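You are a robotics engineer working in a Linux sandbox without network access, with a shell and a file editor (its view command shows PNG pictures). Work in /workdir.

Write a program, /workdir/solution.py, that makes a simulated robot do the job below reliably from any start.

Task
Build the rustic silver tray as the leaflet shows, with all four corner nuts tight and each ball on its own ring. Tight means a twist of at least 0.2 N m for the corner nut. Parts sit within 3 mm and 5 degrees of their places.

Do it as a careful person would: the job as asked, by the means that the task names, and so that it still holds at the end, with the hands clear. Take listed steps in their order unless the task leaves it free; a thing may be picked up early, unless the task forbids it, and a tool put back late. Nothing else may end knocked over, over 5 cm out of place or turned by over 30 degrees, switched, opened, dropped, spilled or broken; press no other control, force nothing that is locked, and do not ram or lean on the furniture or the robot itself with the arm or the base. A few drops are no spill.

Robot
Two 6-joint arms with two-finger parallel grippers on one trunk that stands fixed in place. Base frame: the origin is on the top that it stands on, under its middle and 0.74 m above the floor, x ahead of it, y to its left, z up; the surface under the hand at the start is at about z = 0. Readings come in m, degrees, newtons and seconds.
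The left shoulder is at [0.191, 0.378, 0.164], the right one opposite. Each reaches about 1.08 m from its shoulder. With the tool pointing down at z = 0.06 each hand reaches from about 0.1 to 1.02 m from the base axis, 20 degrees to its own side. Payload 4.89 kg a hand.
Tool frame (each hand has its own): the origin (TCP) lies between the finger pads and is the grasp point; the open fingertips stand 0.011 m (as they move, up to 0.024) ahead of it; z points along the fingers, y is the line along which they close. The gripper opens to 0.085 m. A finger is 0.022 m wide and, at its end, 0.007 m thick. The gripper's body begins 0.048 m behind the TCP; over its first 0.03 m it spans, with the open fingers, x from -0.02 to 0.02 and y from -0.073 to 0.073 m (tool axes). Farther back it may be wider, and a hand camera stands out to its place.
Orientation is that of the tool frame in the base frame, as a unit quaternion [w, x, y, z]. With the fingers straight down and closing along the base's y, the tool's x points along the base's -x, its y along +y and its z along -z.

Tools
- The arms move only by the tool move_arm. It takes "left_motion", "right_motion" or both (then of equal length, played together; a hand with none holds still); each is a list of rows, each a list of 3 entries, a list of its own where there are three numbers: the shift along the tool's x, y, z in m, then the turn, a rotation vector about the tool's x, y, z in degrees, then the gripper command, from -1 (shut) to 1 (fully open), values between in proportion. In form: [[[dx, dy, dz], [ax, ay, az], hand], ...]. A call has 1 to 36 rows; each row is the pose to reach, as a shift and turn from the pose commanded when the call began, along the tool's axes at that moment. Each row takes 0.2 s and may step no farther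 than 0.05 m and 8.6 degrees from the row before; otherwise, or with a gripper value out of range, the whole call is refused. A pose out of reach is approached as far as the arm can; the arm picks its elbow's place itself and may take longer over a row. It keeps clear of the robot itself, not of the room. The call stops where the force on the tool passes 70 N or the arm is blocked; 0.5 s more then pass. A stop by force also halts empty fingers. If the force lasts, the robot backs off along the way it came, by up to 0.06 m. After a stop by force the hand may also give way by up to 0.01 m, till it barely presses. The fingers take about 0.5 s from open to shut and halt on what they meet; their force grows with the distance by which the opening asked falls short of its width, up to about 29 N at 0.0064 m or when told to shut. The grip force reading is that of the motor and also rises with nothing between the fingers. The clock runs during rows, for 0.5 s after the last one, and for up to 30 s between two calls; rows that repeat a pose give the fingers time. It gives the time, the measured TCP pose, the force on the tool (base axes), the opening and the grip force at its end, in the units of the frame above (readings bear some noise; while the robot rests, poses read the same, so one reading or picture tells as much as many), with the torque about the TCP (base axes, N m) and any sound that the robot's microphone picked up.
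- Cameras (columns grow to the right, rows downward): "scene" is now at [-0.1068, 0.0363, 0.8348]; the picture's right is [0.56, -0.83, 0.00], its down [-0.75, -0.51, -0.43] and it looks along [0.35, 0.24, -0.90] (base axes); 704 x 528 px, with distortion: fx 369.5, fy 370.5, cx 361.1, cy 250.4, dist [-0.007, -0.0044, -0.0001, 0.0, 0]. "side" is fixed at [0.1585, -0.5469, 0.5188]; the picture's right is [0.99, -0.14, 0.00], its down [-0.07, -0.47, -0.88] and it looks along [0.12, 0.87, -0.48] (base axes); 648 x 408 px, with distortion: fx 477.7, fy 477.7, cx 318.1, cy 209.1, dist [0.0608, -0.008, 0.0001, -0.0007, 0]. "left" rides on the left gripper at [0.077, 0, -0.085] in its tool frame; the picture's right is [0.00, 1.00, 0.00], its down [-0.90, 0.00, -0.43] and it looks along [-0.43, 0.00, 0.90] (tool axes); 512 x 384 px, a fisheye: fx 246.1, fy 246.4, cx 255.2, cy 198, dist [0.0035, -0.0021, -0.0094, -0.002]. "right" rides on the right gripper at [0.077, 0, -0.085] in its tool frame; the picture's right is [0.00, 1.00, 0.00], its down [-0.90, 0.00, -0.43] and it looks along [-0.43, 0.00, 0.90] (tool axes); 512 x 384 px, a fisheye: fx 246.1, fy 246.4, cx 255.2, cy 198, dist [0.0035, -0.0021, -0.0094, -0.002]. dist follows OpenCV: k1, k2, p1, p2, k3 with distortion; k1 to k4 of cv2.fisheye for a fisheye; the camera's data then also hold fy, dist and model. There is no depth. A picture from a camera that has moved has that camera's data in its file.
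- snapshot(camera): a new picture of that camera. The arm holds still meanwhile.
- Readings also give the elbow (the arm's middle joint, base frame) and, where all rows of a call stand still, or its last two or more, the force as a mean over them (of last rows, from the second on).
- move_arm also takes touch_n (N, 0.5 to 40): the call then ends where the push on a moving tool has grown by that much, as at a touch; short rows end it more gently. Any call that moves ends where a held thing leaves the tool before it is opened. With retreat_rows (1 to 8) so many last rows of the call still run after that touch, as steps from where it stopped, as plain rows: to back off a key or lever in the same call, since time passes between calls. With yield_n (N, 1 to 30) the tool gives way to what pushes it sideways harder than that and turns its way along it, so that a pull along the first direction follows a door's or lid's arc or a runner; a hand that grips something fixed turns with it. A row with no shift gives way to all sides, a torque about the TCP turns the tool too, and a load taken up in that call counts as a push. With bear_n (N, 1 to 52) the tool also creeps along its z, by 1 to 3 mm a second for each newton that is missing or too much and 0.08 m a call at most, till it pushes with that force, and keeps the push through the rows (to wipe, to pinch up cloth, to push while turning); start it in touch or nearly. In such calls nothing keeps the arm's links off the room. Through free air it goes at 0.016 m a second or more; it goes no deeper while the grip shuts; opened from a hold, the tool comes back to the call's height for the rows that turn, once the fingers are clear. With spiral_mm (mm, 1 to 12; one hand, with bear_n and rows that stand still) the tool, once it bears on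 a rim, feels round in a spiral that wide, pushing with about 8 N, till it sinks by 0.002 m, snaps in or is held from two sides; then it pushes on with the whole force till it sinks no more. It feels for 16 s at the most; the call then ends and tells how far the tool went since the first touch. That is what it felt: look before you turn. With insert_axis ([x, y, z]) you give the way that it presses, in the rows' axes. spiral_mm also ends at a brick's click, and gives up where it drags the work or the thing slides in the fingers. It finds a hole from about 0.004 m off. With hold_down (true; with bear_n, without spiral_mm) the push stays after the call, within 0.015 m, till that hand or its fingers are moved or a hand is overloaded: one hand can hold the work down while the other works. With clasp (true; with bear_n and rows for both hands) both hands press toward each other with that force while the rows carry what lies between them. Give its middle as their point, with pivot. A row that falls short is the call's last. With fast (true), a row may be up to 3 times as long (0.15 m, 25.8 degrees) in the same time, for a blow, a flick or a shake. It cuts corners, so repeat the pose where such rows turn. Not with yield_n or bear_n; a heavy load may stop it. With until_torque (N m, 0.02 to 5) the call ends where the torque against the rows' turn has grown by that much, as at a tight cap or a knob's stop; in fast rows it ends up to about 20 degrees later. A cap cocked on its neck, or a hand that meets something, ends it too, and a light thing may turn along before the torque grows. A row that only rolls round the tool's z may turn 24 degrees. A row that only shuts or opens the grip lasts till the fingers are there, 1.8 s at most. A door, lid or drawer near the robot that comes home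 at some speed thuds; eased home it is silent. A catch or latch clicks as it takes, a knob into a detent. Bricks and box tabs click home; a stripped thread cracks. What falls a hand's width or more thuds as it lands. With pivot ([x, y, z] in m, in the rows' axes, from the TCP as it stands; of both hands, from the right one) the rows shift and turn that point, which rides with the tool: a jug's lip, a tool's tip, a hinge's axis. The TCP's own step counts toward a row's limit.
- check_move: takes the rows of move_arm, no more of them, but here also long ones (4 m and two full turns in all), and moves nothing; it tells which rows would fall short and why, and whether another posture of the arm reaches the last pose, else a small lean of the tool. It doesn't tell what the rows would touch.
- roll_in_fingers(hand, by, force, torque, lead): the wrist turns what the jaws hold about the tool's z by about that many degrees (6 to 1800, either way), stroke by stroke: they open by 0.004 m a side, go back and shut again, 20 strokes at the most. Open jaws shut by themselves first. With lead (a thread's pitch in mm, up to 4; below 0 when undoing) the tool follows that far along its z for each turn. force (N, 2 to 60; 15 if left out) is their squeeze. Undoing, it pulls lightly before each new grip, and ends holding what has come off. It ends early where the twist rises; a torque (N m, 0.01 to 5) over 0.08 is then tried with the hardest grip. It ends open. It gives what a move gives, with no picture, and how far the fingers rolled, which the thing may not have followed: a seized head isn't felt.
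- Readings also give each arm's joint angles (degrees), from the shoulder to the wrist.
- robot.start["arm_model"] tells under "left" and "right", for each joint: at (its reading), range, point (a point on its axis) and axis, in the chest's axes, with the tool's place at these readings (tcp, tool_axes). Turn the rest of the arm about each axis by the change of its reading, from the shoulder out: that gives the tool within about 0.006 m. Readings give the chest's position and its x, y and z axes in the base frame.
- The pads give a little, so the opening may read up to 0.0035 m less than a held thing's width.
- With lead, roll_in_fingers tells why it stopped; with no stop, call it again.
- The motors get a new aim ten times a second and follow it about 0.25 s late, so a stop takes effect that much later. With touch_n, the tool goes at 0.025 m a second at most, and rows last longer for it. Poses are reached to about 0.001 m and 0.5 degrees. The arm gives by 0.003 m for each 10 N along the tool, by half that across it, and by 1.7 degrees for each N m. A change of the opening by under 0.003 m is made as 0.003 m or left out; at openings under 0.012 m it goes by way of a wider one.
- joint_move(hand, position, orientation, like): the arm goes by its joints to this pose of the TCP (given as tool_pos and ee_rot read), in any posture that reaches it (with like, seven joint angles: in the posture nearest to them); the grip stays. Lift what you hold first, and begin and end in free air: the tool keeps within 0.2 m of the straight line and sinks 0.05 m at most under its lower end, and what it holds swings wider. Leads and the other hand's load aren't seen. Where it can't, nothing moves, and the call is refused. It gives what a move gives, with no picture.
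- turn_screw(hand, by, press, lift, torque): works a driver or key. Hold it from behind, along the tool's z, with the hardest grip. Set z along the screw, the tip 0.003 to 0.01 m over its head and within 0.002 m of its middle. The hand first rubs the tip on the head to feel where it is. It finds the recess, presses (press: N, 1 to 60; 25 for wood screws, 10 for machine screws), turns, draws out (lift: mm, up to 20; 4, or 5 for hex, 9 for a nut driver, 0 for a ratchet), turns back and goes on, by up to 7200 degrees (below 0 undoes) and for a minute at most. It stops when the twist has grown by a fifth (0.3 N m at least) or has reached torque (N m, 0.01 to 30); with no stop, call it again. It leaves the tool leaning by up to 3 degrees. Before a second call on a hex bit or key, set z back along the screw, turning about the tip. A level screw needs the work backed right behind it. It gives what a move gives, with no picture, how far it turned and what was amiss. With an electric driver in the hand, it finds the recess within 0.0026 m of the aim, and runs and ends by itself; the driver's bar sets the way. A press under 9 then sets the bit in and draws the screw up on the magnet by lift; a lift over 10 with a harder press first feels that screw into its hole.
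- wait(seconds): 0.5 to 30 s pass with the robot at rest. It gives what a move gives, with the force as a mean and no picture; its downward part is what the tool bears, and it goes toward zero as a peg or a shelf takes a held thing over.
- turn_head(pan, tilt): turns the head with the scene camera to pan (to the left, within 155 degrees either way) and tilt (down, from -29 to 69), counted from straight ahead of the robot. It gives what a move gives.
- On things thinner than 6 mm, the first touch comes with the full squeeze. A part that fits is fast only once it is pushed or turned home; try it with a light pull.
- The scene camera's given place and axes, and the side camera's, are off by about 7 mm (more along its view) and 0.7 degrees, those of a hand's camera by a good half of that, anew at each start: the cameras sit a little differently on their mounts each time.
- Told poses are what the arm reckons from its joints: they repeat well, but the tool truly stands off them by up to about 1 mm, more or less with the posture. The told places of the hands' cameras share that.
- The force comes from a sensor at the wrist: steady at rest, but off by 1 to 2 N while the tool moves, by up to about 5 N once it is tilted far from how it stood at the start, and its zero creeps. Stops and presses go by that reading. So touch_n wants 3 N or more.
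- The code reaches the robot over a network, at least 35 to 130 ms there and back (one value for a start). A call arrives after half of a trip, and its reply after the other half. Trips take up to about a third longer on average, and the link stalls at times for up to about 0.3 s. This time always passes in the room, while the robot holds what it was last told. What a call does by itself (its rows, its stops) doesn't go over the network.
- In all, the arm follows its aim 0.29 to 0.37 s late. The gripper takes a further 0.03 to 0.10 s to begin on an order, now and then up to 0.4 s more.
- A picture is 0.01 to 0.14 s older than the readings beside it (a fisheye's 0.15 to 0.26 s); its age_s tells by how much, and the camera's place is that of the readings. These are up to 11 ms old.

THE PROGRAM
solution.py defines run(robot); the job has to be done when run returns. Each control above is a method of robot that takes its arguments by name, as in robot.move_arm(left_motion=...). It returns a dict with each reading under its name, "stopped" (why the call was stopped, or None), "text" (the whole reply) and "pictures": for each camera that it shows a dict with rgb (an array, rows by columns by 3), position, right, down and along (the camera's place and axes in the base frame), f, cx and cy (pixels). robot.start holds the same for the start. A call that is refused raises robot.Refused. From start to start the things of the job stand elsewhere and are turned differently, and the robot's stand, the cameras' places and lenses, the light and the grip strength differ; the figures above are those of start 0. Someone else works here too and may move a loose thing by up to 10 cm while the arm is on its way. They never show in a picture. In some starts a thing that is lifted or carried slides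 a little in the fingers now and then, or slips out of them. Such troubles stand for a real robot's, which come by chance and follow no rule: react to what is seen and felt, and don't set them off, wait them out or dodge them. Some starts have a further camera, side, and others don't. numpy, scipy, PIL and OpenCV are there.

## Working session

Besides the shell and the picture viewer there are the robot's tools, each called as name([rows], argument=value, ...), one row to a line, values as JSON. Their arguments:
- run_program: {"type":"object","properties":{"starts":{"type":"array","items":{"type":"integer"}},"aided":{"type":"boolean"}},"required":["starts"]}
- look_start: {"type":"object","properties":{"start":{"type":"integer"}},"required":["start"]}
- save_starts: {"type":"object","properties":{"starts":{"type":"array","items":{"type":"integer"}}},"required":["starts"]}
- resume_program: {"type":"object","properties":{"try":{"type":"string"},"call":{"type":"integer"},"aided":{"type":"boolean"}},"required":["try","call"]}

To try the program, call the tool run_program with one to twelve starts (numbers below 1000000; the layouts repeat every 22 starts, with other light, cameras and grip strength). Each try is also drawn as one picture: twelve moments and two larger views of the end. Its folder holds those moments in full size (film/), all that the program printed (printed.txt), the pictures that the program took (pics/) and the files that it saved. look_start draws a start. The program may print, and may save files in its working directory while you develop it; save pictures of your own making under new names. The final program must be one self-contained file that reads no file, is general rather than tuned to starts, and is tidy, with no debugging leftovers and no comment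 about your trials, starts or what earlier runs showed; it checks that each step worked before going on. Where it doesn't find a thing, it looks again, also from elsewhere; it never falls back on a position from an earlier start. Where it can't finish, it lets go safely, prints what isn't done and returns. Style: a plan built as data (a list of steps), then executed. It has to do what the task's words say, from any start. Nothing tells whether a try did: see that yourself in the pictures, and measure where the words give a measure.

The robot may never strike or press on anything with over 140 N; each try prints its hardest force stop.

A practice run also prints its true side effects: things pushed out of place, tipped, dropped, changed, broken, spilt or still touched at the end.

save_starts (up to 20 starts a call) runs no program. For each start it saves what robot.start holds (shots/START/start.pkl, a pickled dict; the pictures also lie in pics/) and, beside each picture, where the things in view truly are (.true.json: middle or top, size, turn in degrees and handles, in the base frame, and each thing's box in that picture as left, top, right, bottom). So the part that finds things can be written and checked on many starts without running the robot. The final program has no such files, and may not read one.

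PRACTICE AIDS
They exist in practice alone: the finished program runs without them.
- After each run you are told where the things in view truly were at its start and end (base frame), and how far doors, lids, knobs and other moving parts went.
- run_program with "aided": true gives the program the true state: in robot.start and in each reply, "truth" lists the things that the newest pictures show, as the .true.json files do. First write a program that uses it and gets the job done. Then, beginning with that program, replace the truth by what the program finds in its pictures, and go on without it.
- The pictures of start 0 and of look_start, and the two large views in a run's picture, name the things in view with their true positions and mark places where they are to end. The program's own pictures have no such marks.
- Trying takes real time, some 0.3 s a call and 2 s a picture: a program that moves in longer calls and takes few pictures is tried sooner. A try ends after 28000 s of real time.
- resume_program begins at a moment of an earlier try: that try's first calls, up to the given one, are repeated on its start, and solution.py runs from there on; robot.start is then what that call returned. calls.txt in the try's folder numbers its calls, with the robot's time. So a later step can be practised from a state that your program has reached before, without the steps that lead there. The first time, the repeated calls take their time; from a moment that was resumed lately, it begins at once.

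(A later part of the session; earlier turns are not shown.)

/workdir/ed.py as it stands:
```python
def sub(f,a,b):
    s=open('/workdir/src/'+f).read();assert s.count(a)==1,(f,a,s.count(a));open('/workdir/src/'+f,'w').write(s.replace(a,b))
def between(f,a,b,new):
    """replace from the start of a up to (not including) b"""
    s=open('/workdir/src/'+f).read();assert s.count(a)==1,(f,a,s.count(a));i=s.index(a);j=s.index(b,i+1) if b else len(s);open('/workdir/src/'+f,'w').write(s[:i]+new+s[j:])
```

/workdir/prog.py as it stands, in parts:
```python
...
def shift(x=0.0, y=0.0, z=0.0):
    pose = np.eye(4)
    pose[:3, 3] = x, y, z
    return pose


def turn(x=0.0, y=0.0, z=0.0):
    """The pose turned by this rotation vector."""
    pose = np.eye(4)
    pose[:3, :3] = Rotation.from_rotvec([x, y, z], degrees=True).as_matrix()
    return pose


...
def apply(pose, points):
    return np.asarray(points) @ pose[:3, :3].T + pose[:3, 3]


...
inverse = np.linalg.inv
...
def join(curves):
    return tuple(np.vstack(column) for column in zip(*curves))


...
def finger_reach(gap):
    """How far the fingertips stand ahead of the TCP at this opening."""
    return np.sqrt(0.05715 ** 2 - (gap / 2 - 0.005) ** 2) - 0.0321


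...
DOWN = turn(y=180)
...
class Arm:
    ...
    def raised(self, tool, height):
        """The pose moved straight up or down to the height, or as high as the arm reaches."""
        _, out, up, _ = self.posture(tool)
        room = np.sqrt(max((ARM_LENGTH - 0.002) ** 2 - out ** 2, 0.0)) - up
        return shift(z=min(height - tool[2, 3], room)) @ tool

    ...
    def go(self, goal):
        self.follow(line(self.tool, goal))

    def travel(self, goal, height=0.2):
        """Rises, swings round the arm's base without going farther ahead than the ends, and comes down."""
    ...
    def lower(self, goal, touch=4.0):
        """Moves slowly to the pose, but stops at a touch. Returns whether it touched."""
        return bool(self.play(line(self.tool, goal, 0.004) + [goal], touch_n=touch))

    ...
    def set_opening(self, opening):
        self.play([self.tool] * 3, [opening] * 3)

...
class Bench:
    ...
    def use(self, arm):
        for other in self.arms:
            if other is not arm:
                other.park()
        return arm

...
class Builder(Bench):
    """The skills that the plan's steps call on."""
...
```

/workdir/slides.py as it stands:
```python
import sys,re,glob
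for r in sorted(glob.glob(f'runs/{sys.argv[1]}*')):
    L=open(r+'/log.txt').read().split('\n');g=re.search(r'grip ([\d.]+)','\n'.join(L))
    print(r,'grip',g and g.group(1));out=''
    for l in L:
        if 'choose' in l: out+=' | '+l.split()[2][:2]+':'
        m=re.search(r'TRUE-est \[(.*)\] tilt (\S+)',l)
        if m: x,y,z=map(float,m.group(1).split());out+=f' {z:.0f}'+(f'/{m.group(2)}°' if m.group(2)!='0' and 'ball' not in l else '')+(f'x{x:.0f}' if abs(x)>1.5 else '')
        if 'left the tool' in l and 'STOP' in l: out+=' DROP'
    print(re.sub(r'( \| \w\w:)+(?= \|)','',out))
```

View /workdir/v/m1.png

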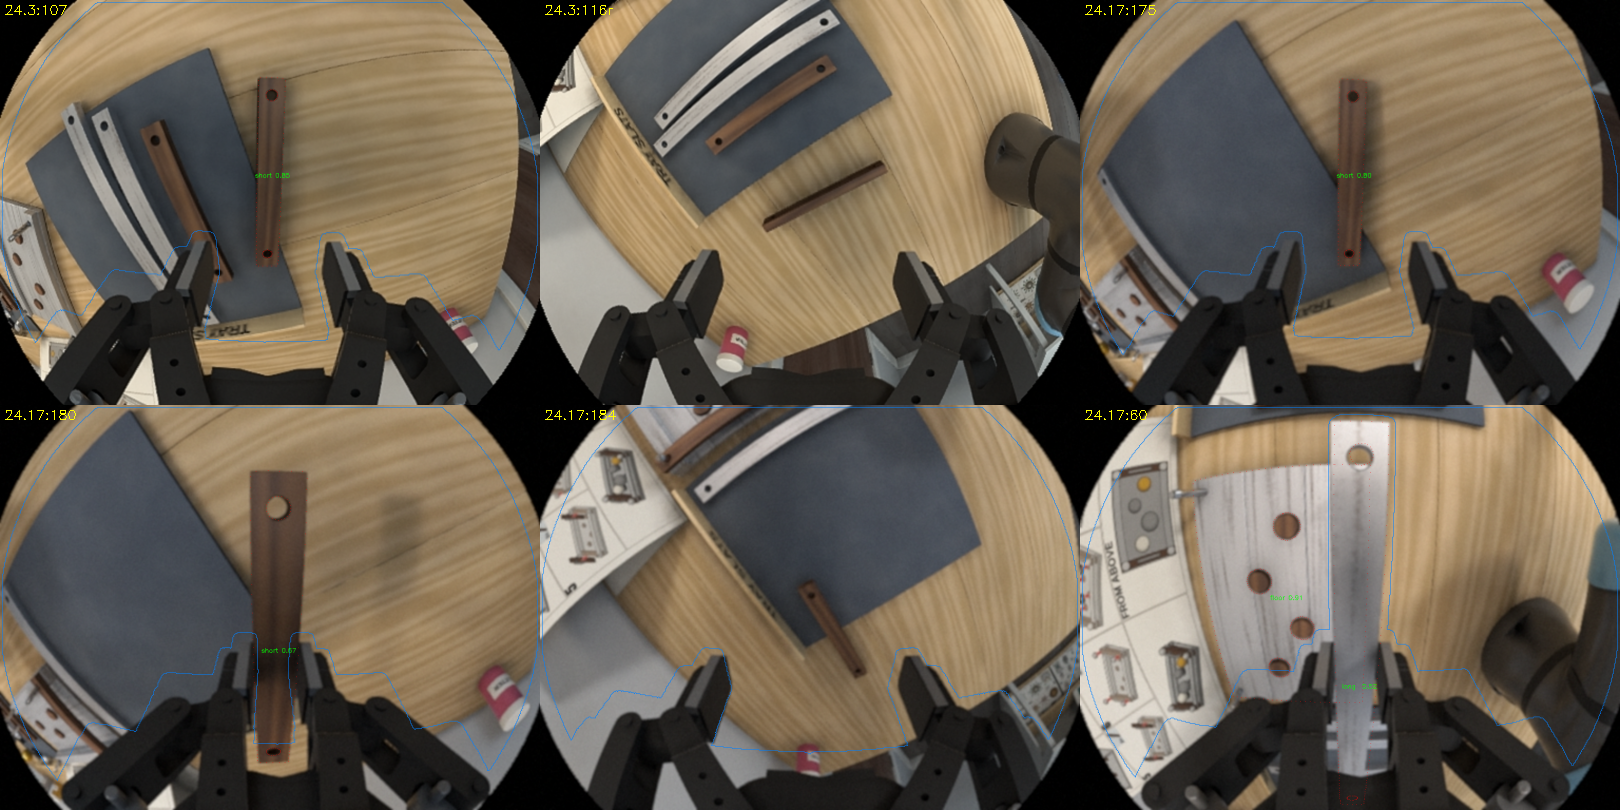

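```bash
cd /workdir && cat > solution.py <<'E'
import sys; sys.path.insert(0,"/workdir")
from prog import *
def run(robot):
    b=Builder(robot)
    def things(r):
        t=r.get('truth');return t['things'] if isinstance(t,dict) else t
    fl=[t for t in things(robot.start) if 'floor' in t['name']][0]
    A=fl['centre'][1]>0;a=b.arms[0 if A else 1];b.use(a)
    y0=.62 if A else .07
    out=[]
    def see():
        r=robot.snapshot(camera=a.hand);return things(r),r
    for rep in range(4):
        a.opening=.036
        a.travel(shift(.33,y0,.2)@DOWN)
        T=[t for t in see()[0] if t['name']=='long slat' and t['tilt']<2 and t['centre'][2]<.016]
        if not T: break
        t=min(T,key=lambda t:abs(t['centre'][1]-y0))
        off=[.03,0][rep%2]
        tool=shift(*t['centre'][:2],.008)@turn(z=(t['yaw']+90)%180-90+180)@shift(off,0,.003+finger_reach(.022))@turn(x=180)
        a.travel(shift(z=.03)@tool);a.lower(tool);a.set_opening(0)
        s=f"g{a.readings[a.hand+'_gripper_force']:.0f} off{off}:"
        def m(tag):
            T,r=see();t=min([t for t in T if t['name']=='long slat'],key=lambda t:np.linalg.norm(t['centre']-a.tool[:3,3]))
            d=apply(inverse(a.tool),t['centre'])*1e3
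            return f" {tag}{d[2]-21.7:.0f}"+(f"/{t['tilt']}" if t['tilt'] else '')+(f'x{d[0]+off*1e3:.0f}' if abs(d[0]+off*1e3)>1.5 else '')
        try:
            a.go(shift(z=.08)@tool);s+=m('L')
            for k in range(2): robot.wait(seconds=5);s+=m('w')
            for k in range(3):
                a.go(shift(z=.2)@tool);s+=m('u');a.go(shift(z=.08)@tool);s+=m('d')
            for k in range(2):
                a.go(shift(0,-.12 if A else .12,.08)@tool);a.go(shift(z=.08)@tool);s+=m('s')
            a.go(shift(z=.02)@tool);a.lower(tool)
        except Trouble as e: s+=' DROP '+str(e)[-110:-70]
        a.set_opening(.036);a.go(a.raised(a.tool,.15))
        out.append(s)
    open('out.txt','w').write('\n'.join(out)+'\n')
E
```

```text
(no output)
```

run_program(starts=[17,3,39,61,25,22,23,26], aided=true)

```text
start 17: the program ran to its end; ended at 211 s after 134 calls; force stops 0; side effects: none; picture: runs/025_start17/film.png
truly, at the start (base frame, m): plank floor middle [0.312, 0.328, 0.035], turned -92.0 degrees; long slat middle [0.318, 0.53, 0.014], turned 0.0 degrees; long slat middle [0.318, 0.576, 0.014], turned 0.0 degrees; long slat middle [0.318, 0.622, 0.014], turned 0.0 degrees; long slat middle [0.318, 0.668, 0.014], turned 0.0 degrees; short slat middle [0.303, 0.714, 0.014], turned 0.0 degrees; short slat middle [0.356, 0.801, 0.012], turned 150.0 degrees; tray handle middle [0.303, 0.132, 0.03], turned 0.0 degrees; tray handle middle [0.303, 0.082, 0.03], turned 0.0 degrees; ball ring middle [0.226, -0.029, 0.016], turned -90.0 degrees; white plastered ball middle [0.208, -0.093, 0.033], turned -90.0 degrees; ball ring middle [0.299, -0.029, 0.016], turned -90.0 degrees; large silver ball middle [0.281, -0.093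, 0.039], turned -90.0 degrees; ball ring middle [0.372, -0.029, 0.016], turned -90.0 degrees; small silver ball middle [0.354, -0.093, 0.029], turned -90.0 degrees; ball ring middle [0.434, -0.006, 0.016], turned 165.0 degrees
truly, at the end (base frame, m): plank floor middle [0.312, 0.328, 0.035], turned -92.0 degrees; long slat middle [0.318, 0.53, 0.014], turned 0.0 degrees; long slat middle [0.318, 0.576, 0.014], turned 0.0 degrees; long slat middle [0.319, 0.623, 0.014], turned 0.0 degrees; long slat middle [0.318, 0.668, 0.014], turned 0.0 degrees; short slat middle [0.303, 0.714, 0.014], turned 0.0 degrees; short slat middle [0.356, 0.801, 0.012], turned 150.0 degrees; tray handle middle [0.303, 0.132, 0.03], turned 0.0 degrees; tray handle middle [0.303, 0.082, 0.03], turned 0.0 degrees; ball ring middle [0.226, -0.029, 0.016], turned -90.0 degrees; white plastered ball middle [0.208, -0.093, 0.033], turned -90.0 degrees; ball ring middle [0.299, -0.029, 0.016], turned -90.0 degrees; large silver ball middle [0.281, -0.093, 0.039], turned -90.0 degrees; ball ring middle [0.372, -0.029, 0.016], turned -90.0 degrees; small silver ball middle [0.354, -0.093, 0.029], turned -90.0 degrees; ball ring middle [0.434, -0.006, 0.016], turned 165.0 degrees

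start 3: the program ran to its end; ended at 208 s after 134 calls; force stops 0; side effects: none; picture: runs/025_start3/film.png
truly, at the start (base frame, m): plank floor middle [0.308, -0.23, 0.035], turned -159.0 degrees; long slat middle [0.368, -0.02, 0.014], turned 0.0 degrees; long slat middle [0.368, 0.026, 0.014], turned 0.0 degrees; long slat middle [0.368, 0.072, 0.014], turned 0.0 degrees; long slat middle [0.368, 0.118, 0.014], turned 0.0 degrees; short slat middle [0.353, 0.164, 0.014], turned 0.0 degrees; short slat middle [0.348, 0.247, 0.012], turned 161.0 degrees; tray handle middle [0.353, -0.418, 0.03], turned 0.0 degrees; tray handle middle [0.353, -0.468, 0.03], turned 0.0 degrees; ball ring middle [0.276, -0.579, 0.016], turned -90.0 degrees; white plastered ball middle [0.258, -0.643, 0.033], turned -90.0 degrees; ball ring middle [0.349, -0.579, 0.016], turned -90.0 degrees; large silver ball middle [0.331, -0.643, 0.039], turned -90.0 degrees; ball ring middle [0.422, -0.579, 0.016], turned -90.0 degrees; small silver ball middle [0.404, -0.643, 0.029], turned -90.0 degrees; ball ring middle [0.495, -0.579, 0.016], turned -90.0 degrees
truly, at the end (base frame, m): plank floor middle [0.308, -0.23, 0.035], turned -159.0 degrees; long slat middle [0.368, -0.02, 0.014], turned 0.0 degrees; long slat middle [0.368, 0.026, 0.014], turned 0.0 degrees; long slat middle [0.367, 0.069, 0.014], turned 0.0 degrees; long slat middle [0.368, 0.118, 0.014], turned 0.0 degrees; short slat middle [0.353, 0.164, 0.014], turned 0.0 degrees; short slat middle [0.348, 0.247, 0.012], turned 161.0 degrees; tray handle middle [0.353, -0.418, 0.03], turned 0.0 degrees; tray handle middle [0.353, -0.468, 0.03], turned 0.0 degrees; ball ring middle [0.276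, -0.579, 0.016], turned -90.0 degrees; white plastered ball middle [0.258, -0.643, 0.033], turned -90.0 degrees; ball ring middle [0.349, -0.579, 0.016], turned -90.0 degrees; large silver ball middle [0.331, -0.643, 0.039], turned -90.0 degrees; ball ring middle [0.422, -0.579, 0.016], turned -90.0 degrees; small silver ball middle [0.404, -0.643, 0.029], turned -90.0 degrees; ball ring middle [0.495, -0.579, 0.016], turned -90.0 degrees

start 39: the program ran to its end; ended at 218 s after 134 calls; force stops 0; side effects: none; picture: runs/025_start39/film.png
truly, at the start (base frame, m): plank floor middle [0.312, 0.328, 0.035], turned -92.0 degrees; long slat middle [0.318, 0.53, 0.014], turned 0.0 degrees; long slat middle [0.318, 0.576, 0.014], turned 0.0 degrees; long slat middle [0.318, 0.622, 0.014], turned 0.0 degrees; long slat middle [0.318, 0.668, 0.014], turned 0.0 degrees; short slat middle [0.303, 0.714, 0.014], turned 0.0 degrees; short slat middle [0.356, 0.801, 0.012], turned 150.0 degrees; tray handle middle [0.303, 0.132, 0.03], turned 0.0 degrees; tray handle middle [0.303, 0.082, 0.03], turned 0.0 degrees; ball ring middle [0.226, -0.029, 0.016], turned -90.0 degrees; white plastered ball middle [0.208, -0.093, 0.033], turned -90.0 degrees; ball ring middle [0.299, -0.029, 0.016], turned -90.0 degrees; large silver ball middle [0.281, -0.093, 0.039], turned -90.0 degrees; ball ring middle [0.372, -0.029, 0.016], turned -90.0 degrees; small silver ball middle [0.354, -0.093, 0.029], turned -90.0 degrees; ball ring middle [0.434, -0.006, 0.016], turned 165.0 degrees
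truly, at the end (base frame, m): plank floor middle [0.312, 0.328, 0.035], turned -92.0 degrees; long slat middle [0.318, 0.53, 0.014], turned 0.0 degrees; long slat middle [0.318, 0.576, 0.014], turned 0.0 degrees; long slat middle [0.319, 0.621, 0.014], turned 0.0 degrees; long slat middle [0.318, 0.668, 0.014], turned 0.0 degrees; short slat middle [0.303, 0.714, 0.014], turned 0.0 degrees; short slat middle [0.356, 0.801, 0.012], turned 150.0 degrees; tray handle middle [0.303, 0.132, 0.03], turned 0.0 degrees; tray handle middle [0.303, 0.082, 0.03], turned 0.0 degrees; ball ring middle [0.226, -0.029, 0.016], turned -90.0 degrees; white plastered ball middle [0.208, -0.093, 0.033], turned -90.0 degrees; ball ring middle [0.299, -0.029, 0.016], turned -90.0 degrees; large silver ball middle [0.281, -0.093, 0.039], turned -90.0 degrees; ball ring middle [0.372, -0.029, 0.016], turned -90.0 degrees; small silver ball middle [0.354, -0.093, 0.029], turned -90.0 degrees; ball ring middle [0.434, -0.006, 0.016], turned 165.0 degrees

start 61: the program ran to its end; ended at 213 s after 134 calls; force stops 0; side effects: none; picture: runs/025_start61/film.png
truly, at the start (base frame, m): plank floor middle [0.312, 0.328, 0.035], turned -92.0 degrees; long slat middle [0.318, 0.53, 0.014], turned 0.0 degrees; long slat middle [0.318, 0.576, 0.014], turned 0.0 degrees; long slat middle [0.318, 0.622, 0.014], turned 0.0 degrees; long slat middle [0.318, 0.668, 0.014], turned 0.0 degrees; short slat middle [0.303, 0.714, 0.014], turned 0.0 degrees; short slat middle [0.356, 0.801, 0.012], turned 150.0 degrees; tray handle middle [0.303, 0.132, 0.03], turned 0.0 degrees; tray handle middle [0.303, 0.082, 0.03], turned 0.0 degrees; ball ring middle [0.226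, -0.029, 0.016], turned -90.0 degrees; white plastered ball middle [0.208, -0.093, 0.033], turned -90.0 degrees; ball ring middle [0.299, -0.029, 0.016], turned -90.0 degrees; large silver ball middle [0.281, -0.093, 0.039], turned -90.0 degrees; ball ring middle [0.372, -0.029, 0.016], turned -90.0 degrees; small silver ball middle [0.354, -0.093, 0.029], turned -90.0 degrees; ball ring middle [0.434, -0.006, 0.016], turned 165.0 degrees
truly, at the end (base frame, m): plank floor middle [0.312, 0.328, 0.035], turned -92.0 degrees; long slat middle [0.318, 0.53, 0.014], turned 0.0 degrees; long slat middle [0.318, 0.576, 0.014], turned 0.0 degrees; long slat middle [0.319, 0.625, 0.014], turned 0.0 degrees; long slat middle [0.318, 0.668, 0.014], turned 0.0 degrees; short slat middle [0.303, 0.714, 0.014], turned 0.0 degrees; short slat middle [0.356, 0.801, 0.012], turned 150.0 degrees; tray handle middle [0.303, 0.132, 0.03], turned 0.0 degrees; tray handle middle [0.303, 0.082, 0.03], turned 0.0 degrees; ball ring middle [0.226, -0.029, 0.016], turned -90.0 degrees; white plastered ball middle [0.208, -0.093, 0.033], turned -90.0 degrees; ball ring middle [0.299, -0.029, 0.016], turned -90.0 degrees; large silver ball middle [0.281, -0.093, 0.039], turned -90.0 degrees; ball ring middle [0.372, -0.029, 0.016], turned -90.0 degrees; small silver ball middle [0.354, -0.093, 0.029], turned -90.0 degrees; ball ring middle [0.434, -0.006, 0.016], turned 165.0 degrees

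start 25: the program ran to its end; ended at 217 s after 134 calls; force stops 0; side effects: none; picture: runs/025_start25/film.png
truly, at the start (base frame, m): plank floor middle [0.308, -0.23, 0.035], turned -159.0 degrees; long slat middle [0.368, -0.02, 0.014], turned 0.0 degrees; long slat middle [0.368, 0.026, 0.014], turned 0.0 degrees; long slat middle [0.368, 0.072, 0.014], turned 0.0 degrees; long slat middle [0.368, 0.118, 0.014], turned 0.0 degrees; short slat middle [0.353, 0.164, 0.014], turned 0.0 degrees; short slat middle [0.348, 0.247, 0.012], turned 161.0 degrees; tray handle middle [0.353, -0.418, 0.03], turned 0.0 degrees; tray handle middle [0.353, -0.468, 0.03], turned 0.0 degrees; ball ring middle [0.276, -0.579, 0.016], turned -90.0 degrees; white plastered ball middle [0.258, -0.643, 0.033], turned -90.0 degrees; ball ring middle [0.349, -0.579, 0.016], turned -90.0 degrees; large silver ball middle [0.331, -0.643, 0.039], turned -90.0 degrees; ball ring middle [0.422, -0.579, 0.016], turned -90.0 degrees; small silver ball middle [0.404, -0.643, 0.029], turned -90.0 degrees; ball ring middle [0.495, -0.579, 0.016], turned -90.0 degrees
truly, at the end (base frame, m): plank floor middle [0.308, -0.23, 0.035], turned -159.0 degrees; long slat middle [0.368, -0.02, 0.014], turned 0.0 degrees; long slat middle [0.368, 0.026, 0.014], turned 0.0 degrees; long slat middle [0.369, 0.072, 0.014], turned 0.0 degrees; long slat middle [0.368, 0.118, 0.014], turned 0.0 degrees; short slat middle [0.353, 0.164, 0.014], turned 0.0 degrees; short slat middle [0.348, 0.247, 0.012], turned 161.0 degrees; tray handle middle [0.353, -0.418, 0.03], turned 0.0 degrees; tray handle middle [0.353, -0.468, 0.03], turned 0.0 degrees; ball ring middle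 [0.276, -0.579, 0.016], turned -90.0 degrees; white plastered ball middle [0.258, -0.643, 0.033], turned -90.0 degrees; ball ring middle [0.349, -0.579, 0.016], turned -90.0 degrees; large silver ball middle [0.331, -0.643, 0.039], turned -90.0 degrees; ball ring middle [0.422, -0.579, 0.016], turned -90.0 degrees; small silver ball middle [0.404, -0.643, 0.029], turned -90.0 degrees; ball ring middle [0.495, -0.579, 0.016], turned -90.0 degrees

start 22: the program ran to its end; ended at 212 s after 134 calls; force stops 0; side effects: none; picture: runs/025_start22/film.png
truly, at the start (base frame, m): plank floor middle [0.296, 0.332, 0.035], turned -89.0 degrees; long slat middle [0.318, 0.53, 0.014], turned 0.0 degrees; long slat middle [0.318, 0.576, 0.014], turned 0.0 degrees; long slat middle [0.318, 0.622, 0.014], turned 0.0 degrees; long slat middle [0.318, 0.668, 0.014], turned 0.0 degrees; short slat middle [0.303, 0.714, 0.014], turned 0.0 degrees; short slat middle [0.353, 0.778, 0.014], turned 174.0 degrees; tray handle middle [0.303, 0.132, 0.03], turned 0.0 degrees; tray handle middle [0.303, 0.082, 0.03], turned 0.0 degrees; ball ring middle [0.177, -0.024, 0.016], turned 119.0 degrees; white plastered ball middle [0.208, -0.093, 0.033], turned -90.0 degrees; ball ring middle [0.299, -0.029, 0.016], turned -90.0 degrees; large silver ball middle [0.281, -0.093, 0.039], turned -90.0 degrees; ball ring middle [0.372, -0.029, 0.016], turned -90.0 degrees; small silver ball middle [0.354, -0.093, 0.029], turned -90.0 degrees; ball ring middle [0.445, -0.029, 0.016], turned -90.0 degrees
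truly, at the end (base frame, m): plank floor middle [0.296, 0.332, 0.035], turned -89.0 degrees; long slat middle [0.318, 0.53, 0.014], turned 0.0 degrees; long slat middle [0.318, 0.576, 0.014], turned 0.0 degrees; long slat middle [0.318, 0.622, 0.014], turned 1.0 degrees; long slat middle [0.318, 0.668, 0.014], turned 0.0 degrees; short slat middle [0.303, 0.714, 0.014], turned 0.0 degrees; short slat middle [0.353, 0.778, 0.014], turned 174.0 degrees; tray handle middle [0.303, 0.132, 0.03], turned 0.0 degrees; tray handle middle [0.303, 0.082, 0.03], turned 0.0 degrees; ball ring middle [0.177, -0.024, 0.016], turned 119.0 degrees; white plastered ball middle [0.208, -0.093, 0.033], turned -90.0 degrees; ball ring middle [0.299, -0.029, 0.016], turned -90.0 degrees; large silver ball middle [0.281, -0.093, 0.039], turned -90.0 degrees; ball ring middle [0.372, -0.029, 0.016], turned -90.0 degrees; small silver ball middle [0.354, -0.093, 0.029], turned -90.0 degrees; ball ring middle [0.445, -0.029, 0.016], turned -90.0 degrees

start 23: the program ran to its end; ended at 177 s after 109 calls; force stops 0; side effects: none; picture: runs/025_start23/film.png
truly, at the start (base frame, m): plank floor middle [0.322, 0.319, 0.035], turned -8.0 degrees; long slat middle [0.318, 0.53, 0.014], turned 0.0 degrees; long slat middle [0.318, 0.576, 0.014], turned 0.0 degrees; long slat middle [0.318, 0.622, 0.014], turned 0.0 degrees; long slat middle [0.318, 0.668, 0.014], turned 0.0 degrees; short slat middle [0.303, 0.714, 0.014], turned 0.0 degrees; short slat middle [0.277, 0.775, 0.014], turned -173.0 degrees; tray handle middle [0.303, 0.132, 0.03], turned 0.0 degrees; tray handle middle [0.303, 0.082, 0.03], turned 0.0 degrees; ball ring middle [0.226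, -0.029, 0.016], turned -90.0 degrees; white plastered ball middle [0.208, -0.093, 0.033], turned -90.0 degrees; ball ring middle [0.299, -0.029, 0.016], turned -90.0 degrees; large silver ball middle [0.281, -0.093, 0.039], turned -90.0 degrees; ball ring middle [0.372, -0.029, 0.016], turned -90.0 degrees; small silver ball middle [0.354, -0.093, 0.029], turned -90.0 degrees; ball ring middle [0.445, -0.029, 0.016], turned -90.0 degrees
truly, at the end (base frame, m): plank floor middle [0.322, 0.319, 0.035], turned -8.0 degrees; long slat middle [0.318, 0.53, 0.014], turned 0.0 degrees; long slat middle [0.318, 0.574, 0.014], turned 0.0 degrees; long slat middle [0.31, 0.615, 0.014], turned 4.0 degrees; long slat middle [0.318, 0.668, 0.014], turned 0.0 degrees; short slat middle [0.303, 0.714, 0.014], turned 0.0 degrees; short slat middle [0.277, 0.775, 0.014], turned -173.0 degrees; tray handle middle [0.303, 0.132, 0.03], turned 0.0 degrees; tray handle middle [0.303, 0.082, 0.03], turned 0.0 degrees; ball ring middle [0.226, -0.029, 0.016], turned -90.0 degrees; white plastered ball middle [0.208, -0.093, 0.033], turned -90.0 degrees; ball ring middle [0.299, -0.029, 0.016], turned -90.0 degrees; large silver ball middle [0.281, -0.093, 0.039], turned -90.0 degrees; ball ring middle [0.372, -0.029, 0.016], turned -90.0 degrees; small silver ball middle [0.354, -0.093, 0.029], turned -90.0 degrees; ball ring middle [0.445, -0.029, 0.016], turned -90.0 degrees

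start 26: the program ran to its end; ended at 207 s after 134 calls; force stops 0; side effects: none; picture: runs/025_start26/film.png
truly, at the start (base frame, m): plank floor middle [0.241, 0.323, 0.035], turned 82.0 degrees; long slat middle [0.318, 0.53, 0.014], turned 0.0 degrees; long slat middle [0.318, 0.576, 0.014], turned 0.0 degrees; long slat middle [0.318, 0.622, 0.014], turned 0.0 degrees; long slat middle [0.318, 0.668, 0.014], turned 0.0 degrees; short slat middle [0.303, 0.714, 0.014], turned 0.0 degrees; short slat middle [0.303, 0.76, 0.014], turned 0.0 degrees; tray handle middle [0.303, 0.132, 0.03], turned 0.0 degrees; tray handle middle [0.303, 0.082, 0.03], turned 0.0 degrees; ball ring middle [0.226, -0.029, 0.016], turned -90.0 degrees; white plastered ball middle [0.179, -0.104, 0.031], turned -92.0 degrees; ball ring middle [0.299, -0.029, 0.016], turned -90.0 degrees; large silver ball middle [0.281, -0.093, 0.039], turned -90.0 degrees; ball ring middle [0.372, -0.029, 0.016], turned -90.0 degrees; small silver ball middle [0.354, -0.093, 0.029], turned -90.0 degrees; ball ring middle [0.445, -0.029, 0.016], turned -90.0 degrees
truly, at the end (base frame, m): plank floor middle [0.241, 0.323, 0.035], turned 82.0 degrees; long slat middle [0.318, 0.53, 0.014], turned 0.0 degrees; long slat middle [0.318, 0.576, 0.014], turned 0.0 degrees; long slat middle [0.319, 0.622, 0.014], turned 0.0 degrees; long slat middle [0.318, 0.668, 0.014], turned 0.0 degrees; short slat middle [0.303, 0.714, 0.014], turned 0.0 degrees; short slat middle [0.303, 0.76, 0.014], turned 0.0 degrees; tray handle middle [0.303, 0.132, 0.03], turned 0.0 degrees; tray handle middle [0.303, 0.082, 0.03], turned 0.0 degrees; ball ring middle [0.226, -0.029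, 0.016], turned -90.0 degrees; white plastered ball middle [0.179, -0.104, 0.031], turned -92.0 degrees; ball ring middle [0.299, -0.029, 0.016], turned -90.0 degrees; large silver ball middle [0.281, -0.093, 0.039], turned -90.0 degrees; ball ring middle [0.372, -0.029, 0.016], turned -90.0 degrees; small silver ball middle [0.354, -0.093, 0.029], turned -90.0 degrees; ball ring middle [0.445, -0.029, 0.016], turned -90.0 degrees
```

```bash
cd /workdir; for d in runs/025*; do echo $d; cat $d/out.txt; done
```

```text
runs/025_start17
g20 off0.03: L1 w1 w1 u0 d1 u1 d1 u1 d0 s1 s1
g20 off0: L1 w1 w1 u-0 d0 u1 d0 u0 d1 s1 s1
g20 off0.03: L0 w0 w0 u0 d0 u-0 d1 u-0 d-0 s-0 s0
g20 off0: L-1/1 w-1/1 w-1/1 u-0 d-1 u-1 d3 u2 d2 s2 s2
runs/025_start22
g41 off0.03: L-0/1 w-0/1 w-0/1 u-1/1 d-1 u-1 d-1 u-1 d-1 s-1 s-1
g41 off0: L3 w3 w3 u2 d3 u2 d3 u2 d2 s3 s3
g40 off0.03: L1 w1 w1 u-0 d0 u0 d0 u-0 d-0 s1 s0
g41 off0: L1 w1 w1 u0 d0 u-0 d0/1 u0 d-0 s0 s-0
runs/025_start23
g36 off0.03: DROP 0.116]: stopped in row 6 (left hand): th
g36 off0: L1 w1 w1 u2 d1 u2 d2 u1 d2 s2 s1
g36 off0.03: L2 w2 w2 u2 d2 u2 d3 u3 d2 s3 s3
g36 off0: L2 w2 w2 u2 d2 u2 d1 u2 d2 s2 s1
runs/025_start25
g35 off0.03: L-0 w-0 w-0 u0 d-0 u-0 d0 u-0 d-0 s0/1 s-0
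g34 off0: L0 w0 w0 u-0 d0 u1 d1 u1 d0 s0 s1
g35 off0.03: L-1 w-1 w-1 u0 d-0 u0 d-1 u-0 d-1 s-0 s-1
g34 off0: L-0/1 w-0/1 w-0/1 u-1/1 d-0/1 u0/1 d0 u0/1 d-0 s0 s-0
runs/025_start26
g32 off0.03: L-0 w-0 w-0 u0 d0 u-0 d1 u1 d0 s1 s-0
g32 off0: L0 w0 w0 u-1 d-0 u-0 d0 u0 d0 s-0 s-0
g32 off0.03: L-1 w-1 w-1 u-1 d-0 u-0 d-1 u-1 d-0 s-1 s0
g32 off0: L0 w0 w0 u-1 d-0 u-0 d1 u1 d2 s2 s2
runs/025_start3
g31 off0.03: L-0 w-0 w-0 u-1 d-1/1 u-0 d-1 u-1 d-1 s-1 s-0/1
g30 off0: L-0 w-0 w-0 u0/1 d-0 u0 d0 u-0 d0 s0 s0
g31 off0.03: L0 w0 w0 u0 d0 u0 d0/1 u0 d-0 s-0 s0
g31 off0: L0 w0 w0 u-0 d-0 u-1 d-0 u-0 d0 s-0 s-0
runs/025_start39
g44 off0.03: L-0 w-0 w-0 u1 d-0 u-0 d-1 u-0 d0/1 s0 s0
g44 off0: L-0 w-0 w-0 u-0 d0 u-0 d-0 u-1 d-1 s-1 s-0
g44 off0.03: L1 w1 w1 u1/1 d1 u0 d1 u1 d0 s-0 s1
g44 off0: L1 w1 w1 u1 d1/1 u1/1 d0 u1/1 d0/1 s0 s0/1
runs/025_start61
g21 off0.03: L-1 w-1 w-1 u0 d-1 u-0 d-1 u-0 d-1 s-0 s0
g22 off0: L-0x2 w-0x2 w-0x2 u0 d-0 u-0x2 d0 u0x2 d-0 s0 s0
g22 off0.03: L-0 w-0 w-0 u-0 d-0 u0 d0 u-0 d0 s-0 s0
g22 off0: L-1 w-1 w-1 u-0 d-0 u-0 d-0 u0 d-0 s0 s0
```

```bash
cd /workdir
sed -n '/step 18/,$p' runs/024_start0/log.txt | grep -v "done:" | cut -c1-150 | head -30; echo; sed -n '/step 19/,$p' runs/024_start8/log.txt | grep -v "done:" | cut -c1-150 | head -28; echo;  sed -n '/step 17/,$p' runs/024_start10/log.txt | grep -v "done:" | cut -c1-190 | head -30
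```

```text
[559] == step 18 white ball clock 1177.5 real 893
[559] choose white ball left cost 1.08 (208.8,-92.8,8.5 y-0.00 t0.0) tool (208.8,-92.8,41.7 y-0.00 t0.0) -> (384.9,423.9,55.6 y86.28 t0.0)
[563]   examine True (207.5,-93.0,10.1 y-0.00 t0.0) 0.97
[568]   held [-0.14  0.52 33.8  -0.    0.   -0.  ] 0.70 gap 0.0455 TRUE-est [-0.  -0.1  0.3] tilt 1
[570]   misfit 1.23 inspect 0.75 [-1.23  0.    0.   -0.   -0.   -0.  ]
[570]   held [-0.14  0.52 33.8  -0.    0.    0.  ] 0.70 gap 0.0455 TRUE-est [-0.3 -0.2  0.1] tilt 1
[570]   track True 1 (367.9,341.8,0.6 y-93.40 t0.0) 0.58
[572]   held [-0.14  0.52 33.8  -0.    0.    0.  ] 0.70 gap 0.0455 TRUE-est [ 0.6 -0.3  0.1] tilt 1
[572]   track True 2 (367.2,342.3,0.9 y-93.44 t0.0) 0.73
[572]   misfit 0.68 line_up 0.70 [-0.23  0.64 55.28  0.08 -0.08  0.03]
[574]   touch (385.4,423.2,55.7 y86.60 t0.1) dz 3.0
[574]   pressed True -0.0 misfit 0.86
[577]   track True 1 (367.5,341.9,0.1 y-93.37 t0.0) 0.55
[577]   misfit 1.08 confirm 0.81 [-1.08  0.09  0.    0.    0.   -0.  ]
[577] == step 19 large silver ball clock 1210.5 real 917
[577] choose large silver ball left cost 0.75 (282.1,-93.0,7.6 y-0.00 t0.0) tool (282.1,-93.0,43.8 y-0.00 t0.0) -> (348.2,370.0,59.4 y26.63 t0.0)
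[581]   examine True (280.5,-92.8,11.7 y-0.00 t0.0) 0.92
[586]   held [-0.31  0.52 37.08  0.    0.    0.  ] 0.70 gap 0.0555 TRUE-est [ 0.6 -0.1  1.2] tilt 1
[588]   held [-0.31  0.52 37.08  0.   -0.   -0.  ] 0.70 gap 0.0555 TRUE-est [ 0.  -0.3  0.9] tilt 1
[588]   track False 1 (367.5,341.9,0.1 y-93.37 t0.0) 0.55
[590]   track False 1 (367.5,341.9,0.1 y-93.37 t0.0) 0.55
[592]   track False 1 (367.5,341.9,0.1 y-93.37 t0.0) 0.55
[595]   track False 1 (367.5,341.9,0.1 y-93.37 t0.0) 0.55
[597]   track True 1 (367.3,342.4,-0.0 y-93.45 t0.0) 0.57
[600]   held [-0.31  0.52 37.08  0.   -0.   -0.  ] 0.70 gap 0.0555 TRUE-est [ 0.6 -0.7  1. ] tilt 1
[600]   track False 2 (367.3,342.4,-0.0 y-93.45 t0.0) 0.57
[600] ## large silver ball: the tray has moved
[603]   touch (280.9,-93.4,48.9 y-0.11 t0.1) dz 4.1
[606] choose large silver ball left cost 1.06 (281.2,-93.0,11.8 y179.89 t0.1) tool (281.2,-92.9,48.0 y-0.11 t0.1) -> (348.0,370.6,59.2 y-138.45 t0.0)
[610]   examine True (280.4,-92.8,11.8 y179.89 t0.1) 0.93

[624] == step 19 large silver ball clock 1313.3 real 955
[624] choose large silver ball right cost 0.86 (331.5,-643.0,7.5 y-0.00 t0.0) tool (331.5,-643.0,43.7 y-0.00 t0.0) -> (339.3,-219.9,59.6 y-98.60 t0.0)
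[628]   examine True (331.4,-643.0,11.4 y-0.00 t0.0) 0.92
[633]   held [-0.28  0.22 36.68 -0.   -0.    0.  ] 0.67 gap 0.0557 TRUE-est [ 0.3 -0.3  0.8] tilt 1
[635]   misfit 2.77 inspect 0.31 [-2.77  0.   -0.    0.   -0.    0.  ]
[635]   held [-0.28  0.22 36.68  0.   -0.   -0.  ] 0.67 gap 0.0557 TRUE-est [ 0.5 -0.4 -4.8] tilt 1
[635]   track False 1 (373.5,-220.3,0.4 y-38.60 t0.0) 0.57
[637]   track False 1 (373.5,-220.3,0.4 y-38.60 t0.0) 0.57
[639]   track False 1 (373.5,-220.3,0.4 y-38.60 t0.0) 0.57
[642]   track False 1 (373.5,-220.3,0.4 y-38.60 t0.0) 0.57
[644]   track True 1 (374.5,-218.5,0.5 y-37.35 t0.0) 0.63
[647]   misfit 4.53 inspect 0.39 [-4.53  0.    0.   -0.   -0.   -0.  ]
[647]   held [-4.82  0.22 36.68  0.   -0.    0.  ] 0.39 gap 0.0557 TRUE-est [ 4.4  0.1 -7.3] tilt 1
[647]   track False 2 (374.5,-218.5,0.5 y-37.35 t0.0) 0.63
[647] ## large silver ball: the tray has moved
[653] choose large silver ball right cost 0.86 (331.3,-642.5,7.0 y179.77 t0.4) tool (331.5,-642.4,43.2 y-0.23 t0.3) -> (340.3,-218.8,59.7 y82.65 t0.0)
[657]   examine True (331.1,-643.1,11.6 y179.77 t0.4) 0.91
[662]   held [-0.53  0.35 36.41 -0.    0.   -0.  ] 0.70 gap 0.0557 TRUE-est [ 0.5 -0.4  1.1] tilt 8
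[664]   held [-0.53  0.35 36.41 -0.    0.    0.  ] 0.70 gap 0.0557 TRUE-est [ 0.  -0.1  0.6] tilt 8
[664]   track True 1 (375.8,-218.3,0.6 y-37.17 t0.0) 0.62
[666]   held [-0.53  0.35 36.41  0.    0.   -0.  ] 0.70 gap 0.0557 TRUE-est [ 0.5 -0.1  0.8] tilt 8
[666]   track True 2 (376.0,-218.3,2.4 y-37.09 t0.0) 0.55
[666]   misfit 0.47 line_up 0.70 [-0.36  0.31 52.39  0.31  0.18 -0.04]
[668]   touch (342.3,-219.0,61.5 y82.87 t0.4) dz 5.1
[668]   pressed True 2.1 misfit 0.62
[671]   track True 1 (376.3,-218.8,0.4 y-36.97 t0.0) 0.65
[671] ## large silver ball: the large silver ball does not sit at its place
[675]   note []

[595] == step 17 ring 4 clock 1254.5 real 923
[595] choose ring right cost 2.67 (495.9,-578.3,7.3 y-0.00 t0.0) tool (495.9,-578.3,33.6 y-0.00 t0.0) -> (426.7,-264.5,38.1 y-33.18 t0.0)
[599]   examine True (495.0,-578.4,8.3 y-0.00 t0.0) 0.70
[604]   held [-1.11  0.31 26.28  0.    0.    0.  ] 0.59 gap 0.0381 TRUE-est [ 0.9 -0.5  0. ] tilt 1
[606]   held [-1.11  0.31 26.28  0.    0.    0.  ] 0.59 gap 0.0381 TRUE-est [ 0.  -0.3  0.2] tilt 1
[606]   track True 1 (364.5,-209.4,-1.0 y-33.17 t0.0) 0.60
[611]   held [-1.11  0.31 26.28  0.    0.    0.  ] 0.59 gap 0.0381 TRUE-est [ 0.4 -0.6  0.5] tilt 0
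[611]   track True 2 (364.5,-209.1,-0.5 y-33.23 t0.0) 0.68
[611]   misfit 0.67 line_up 0.59 [-0.45  0.5  64.5   0.07 -0.22  0.13]
[613]   touch (425.9,-264.3,38.4 y-33.10 t0.3) dz 3.1
[613]   pressed True 0.1 misfit 0.77
[616]   track False 1 (364.5,-209.1,-0.5 y-33.23 t0.0) 0.68
[618]   track False 1 (364.5,-209.1,-0.5 y-33.23 t0.0) 0.68
[620]   track False 1 (364.5,-209.1,-0.5 y-33.23 t0.0) 0.68
[622]   track False 1 (364.5,-209.1,-0.5 y-33.23 t0.0) 0.68
[624]   track False 1 (364.5,-209.1,-0.5 y-33.23 t0.0) 0.68
[624] ## ring 4: the tray is not in sight
[628]   note []
[630]   note []
[632]   note []
[634]   note []
[636]   note []
[640]   note []
[642]   note []
[644]   note []
[646]   note []
[648]   note []
[650]   note []
[652]   note []
[654]   note []
```

```bash
cd /workdir && ls && wc -l src/*.py
```

```text
__pycache__
build.py
dev.py
devrun.py
ed.py
ev1.py
ev2.py
geo.py
geo2.py
lg.sh
montage.py
off.py
pics
prog.py
runs
shots
show.py
sim1.py
slides.py
solution.py
src
st.sh
start0
t1.py
t10.py
t11.py
t2.py
t3.py
t4.py
t5.py
t6.py
t7.py
t8.py
t9.py
v
vf.py
vv.py
x.npy
  269 src/1_parts.py
  242 src/2_vision.py
  185 src/3_arm.py
  113 src/4_grips.py
  184 src/5_bench.py
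  364 src/6_skills.py
   55 src/7_plan.py
 1412 total
```

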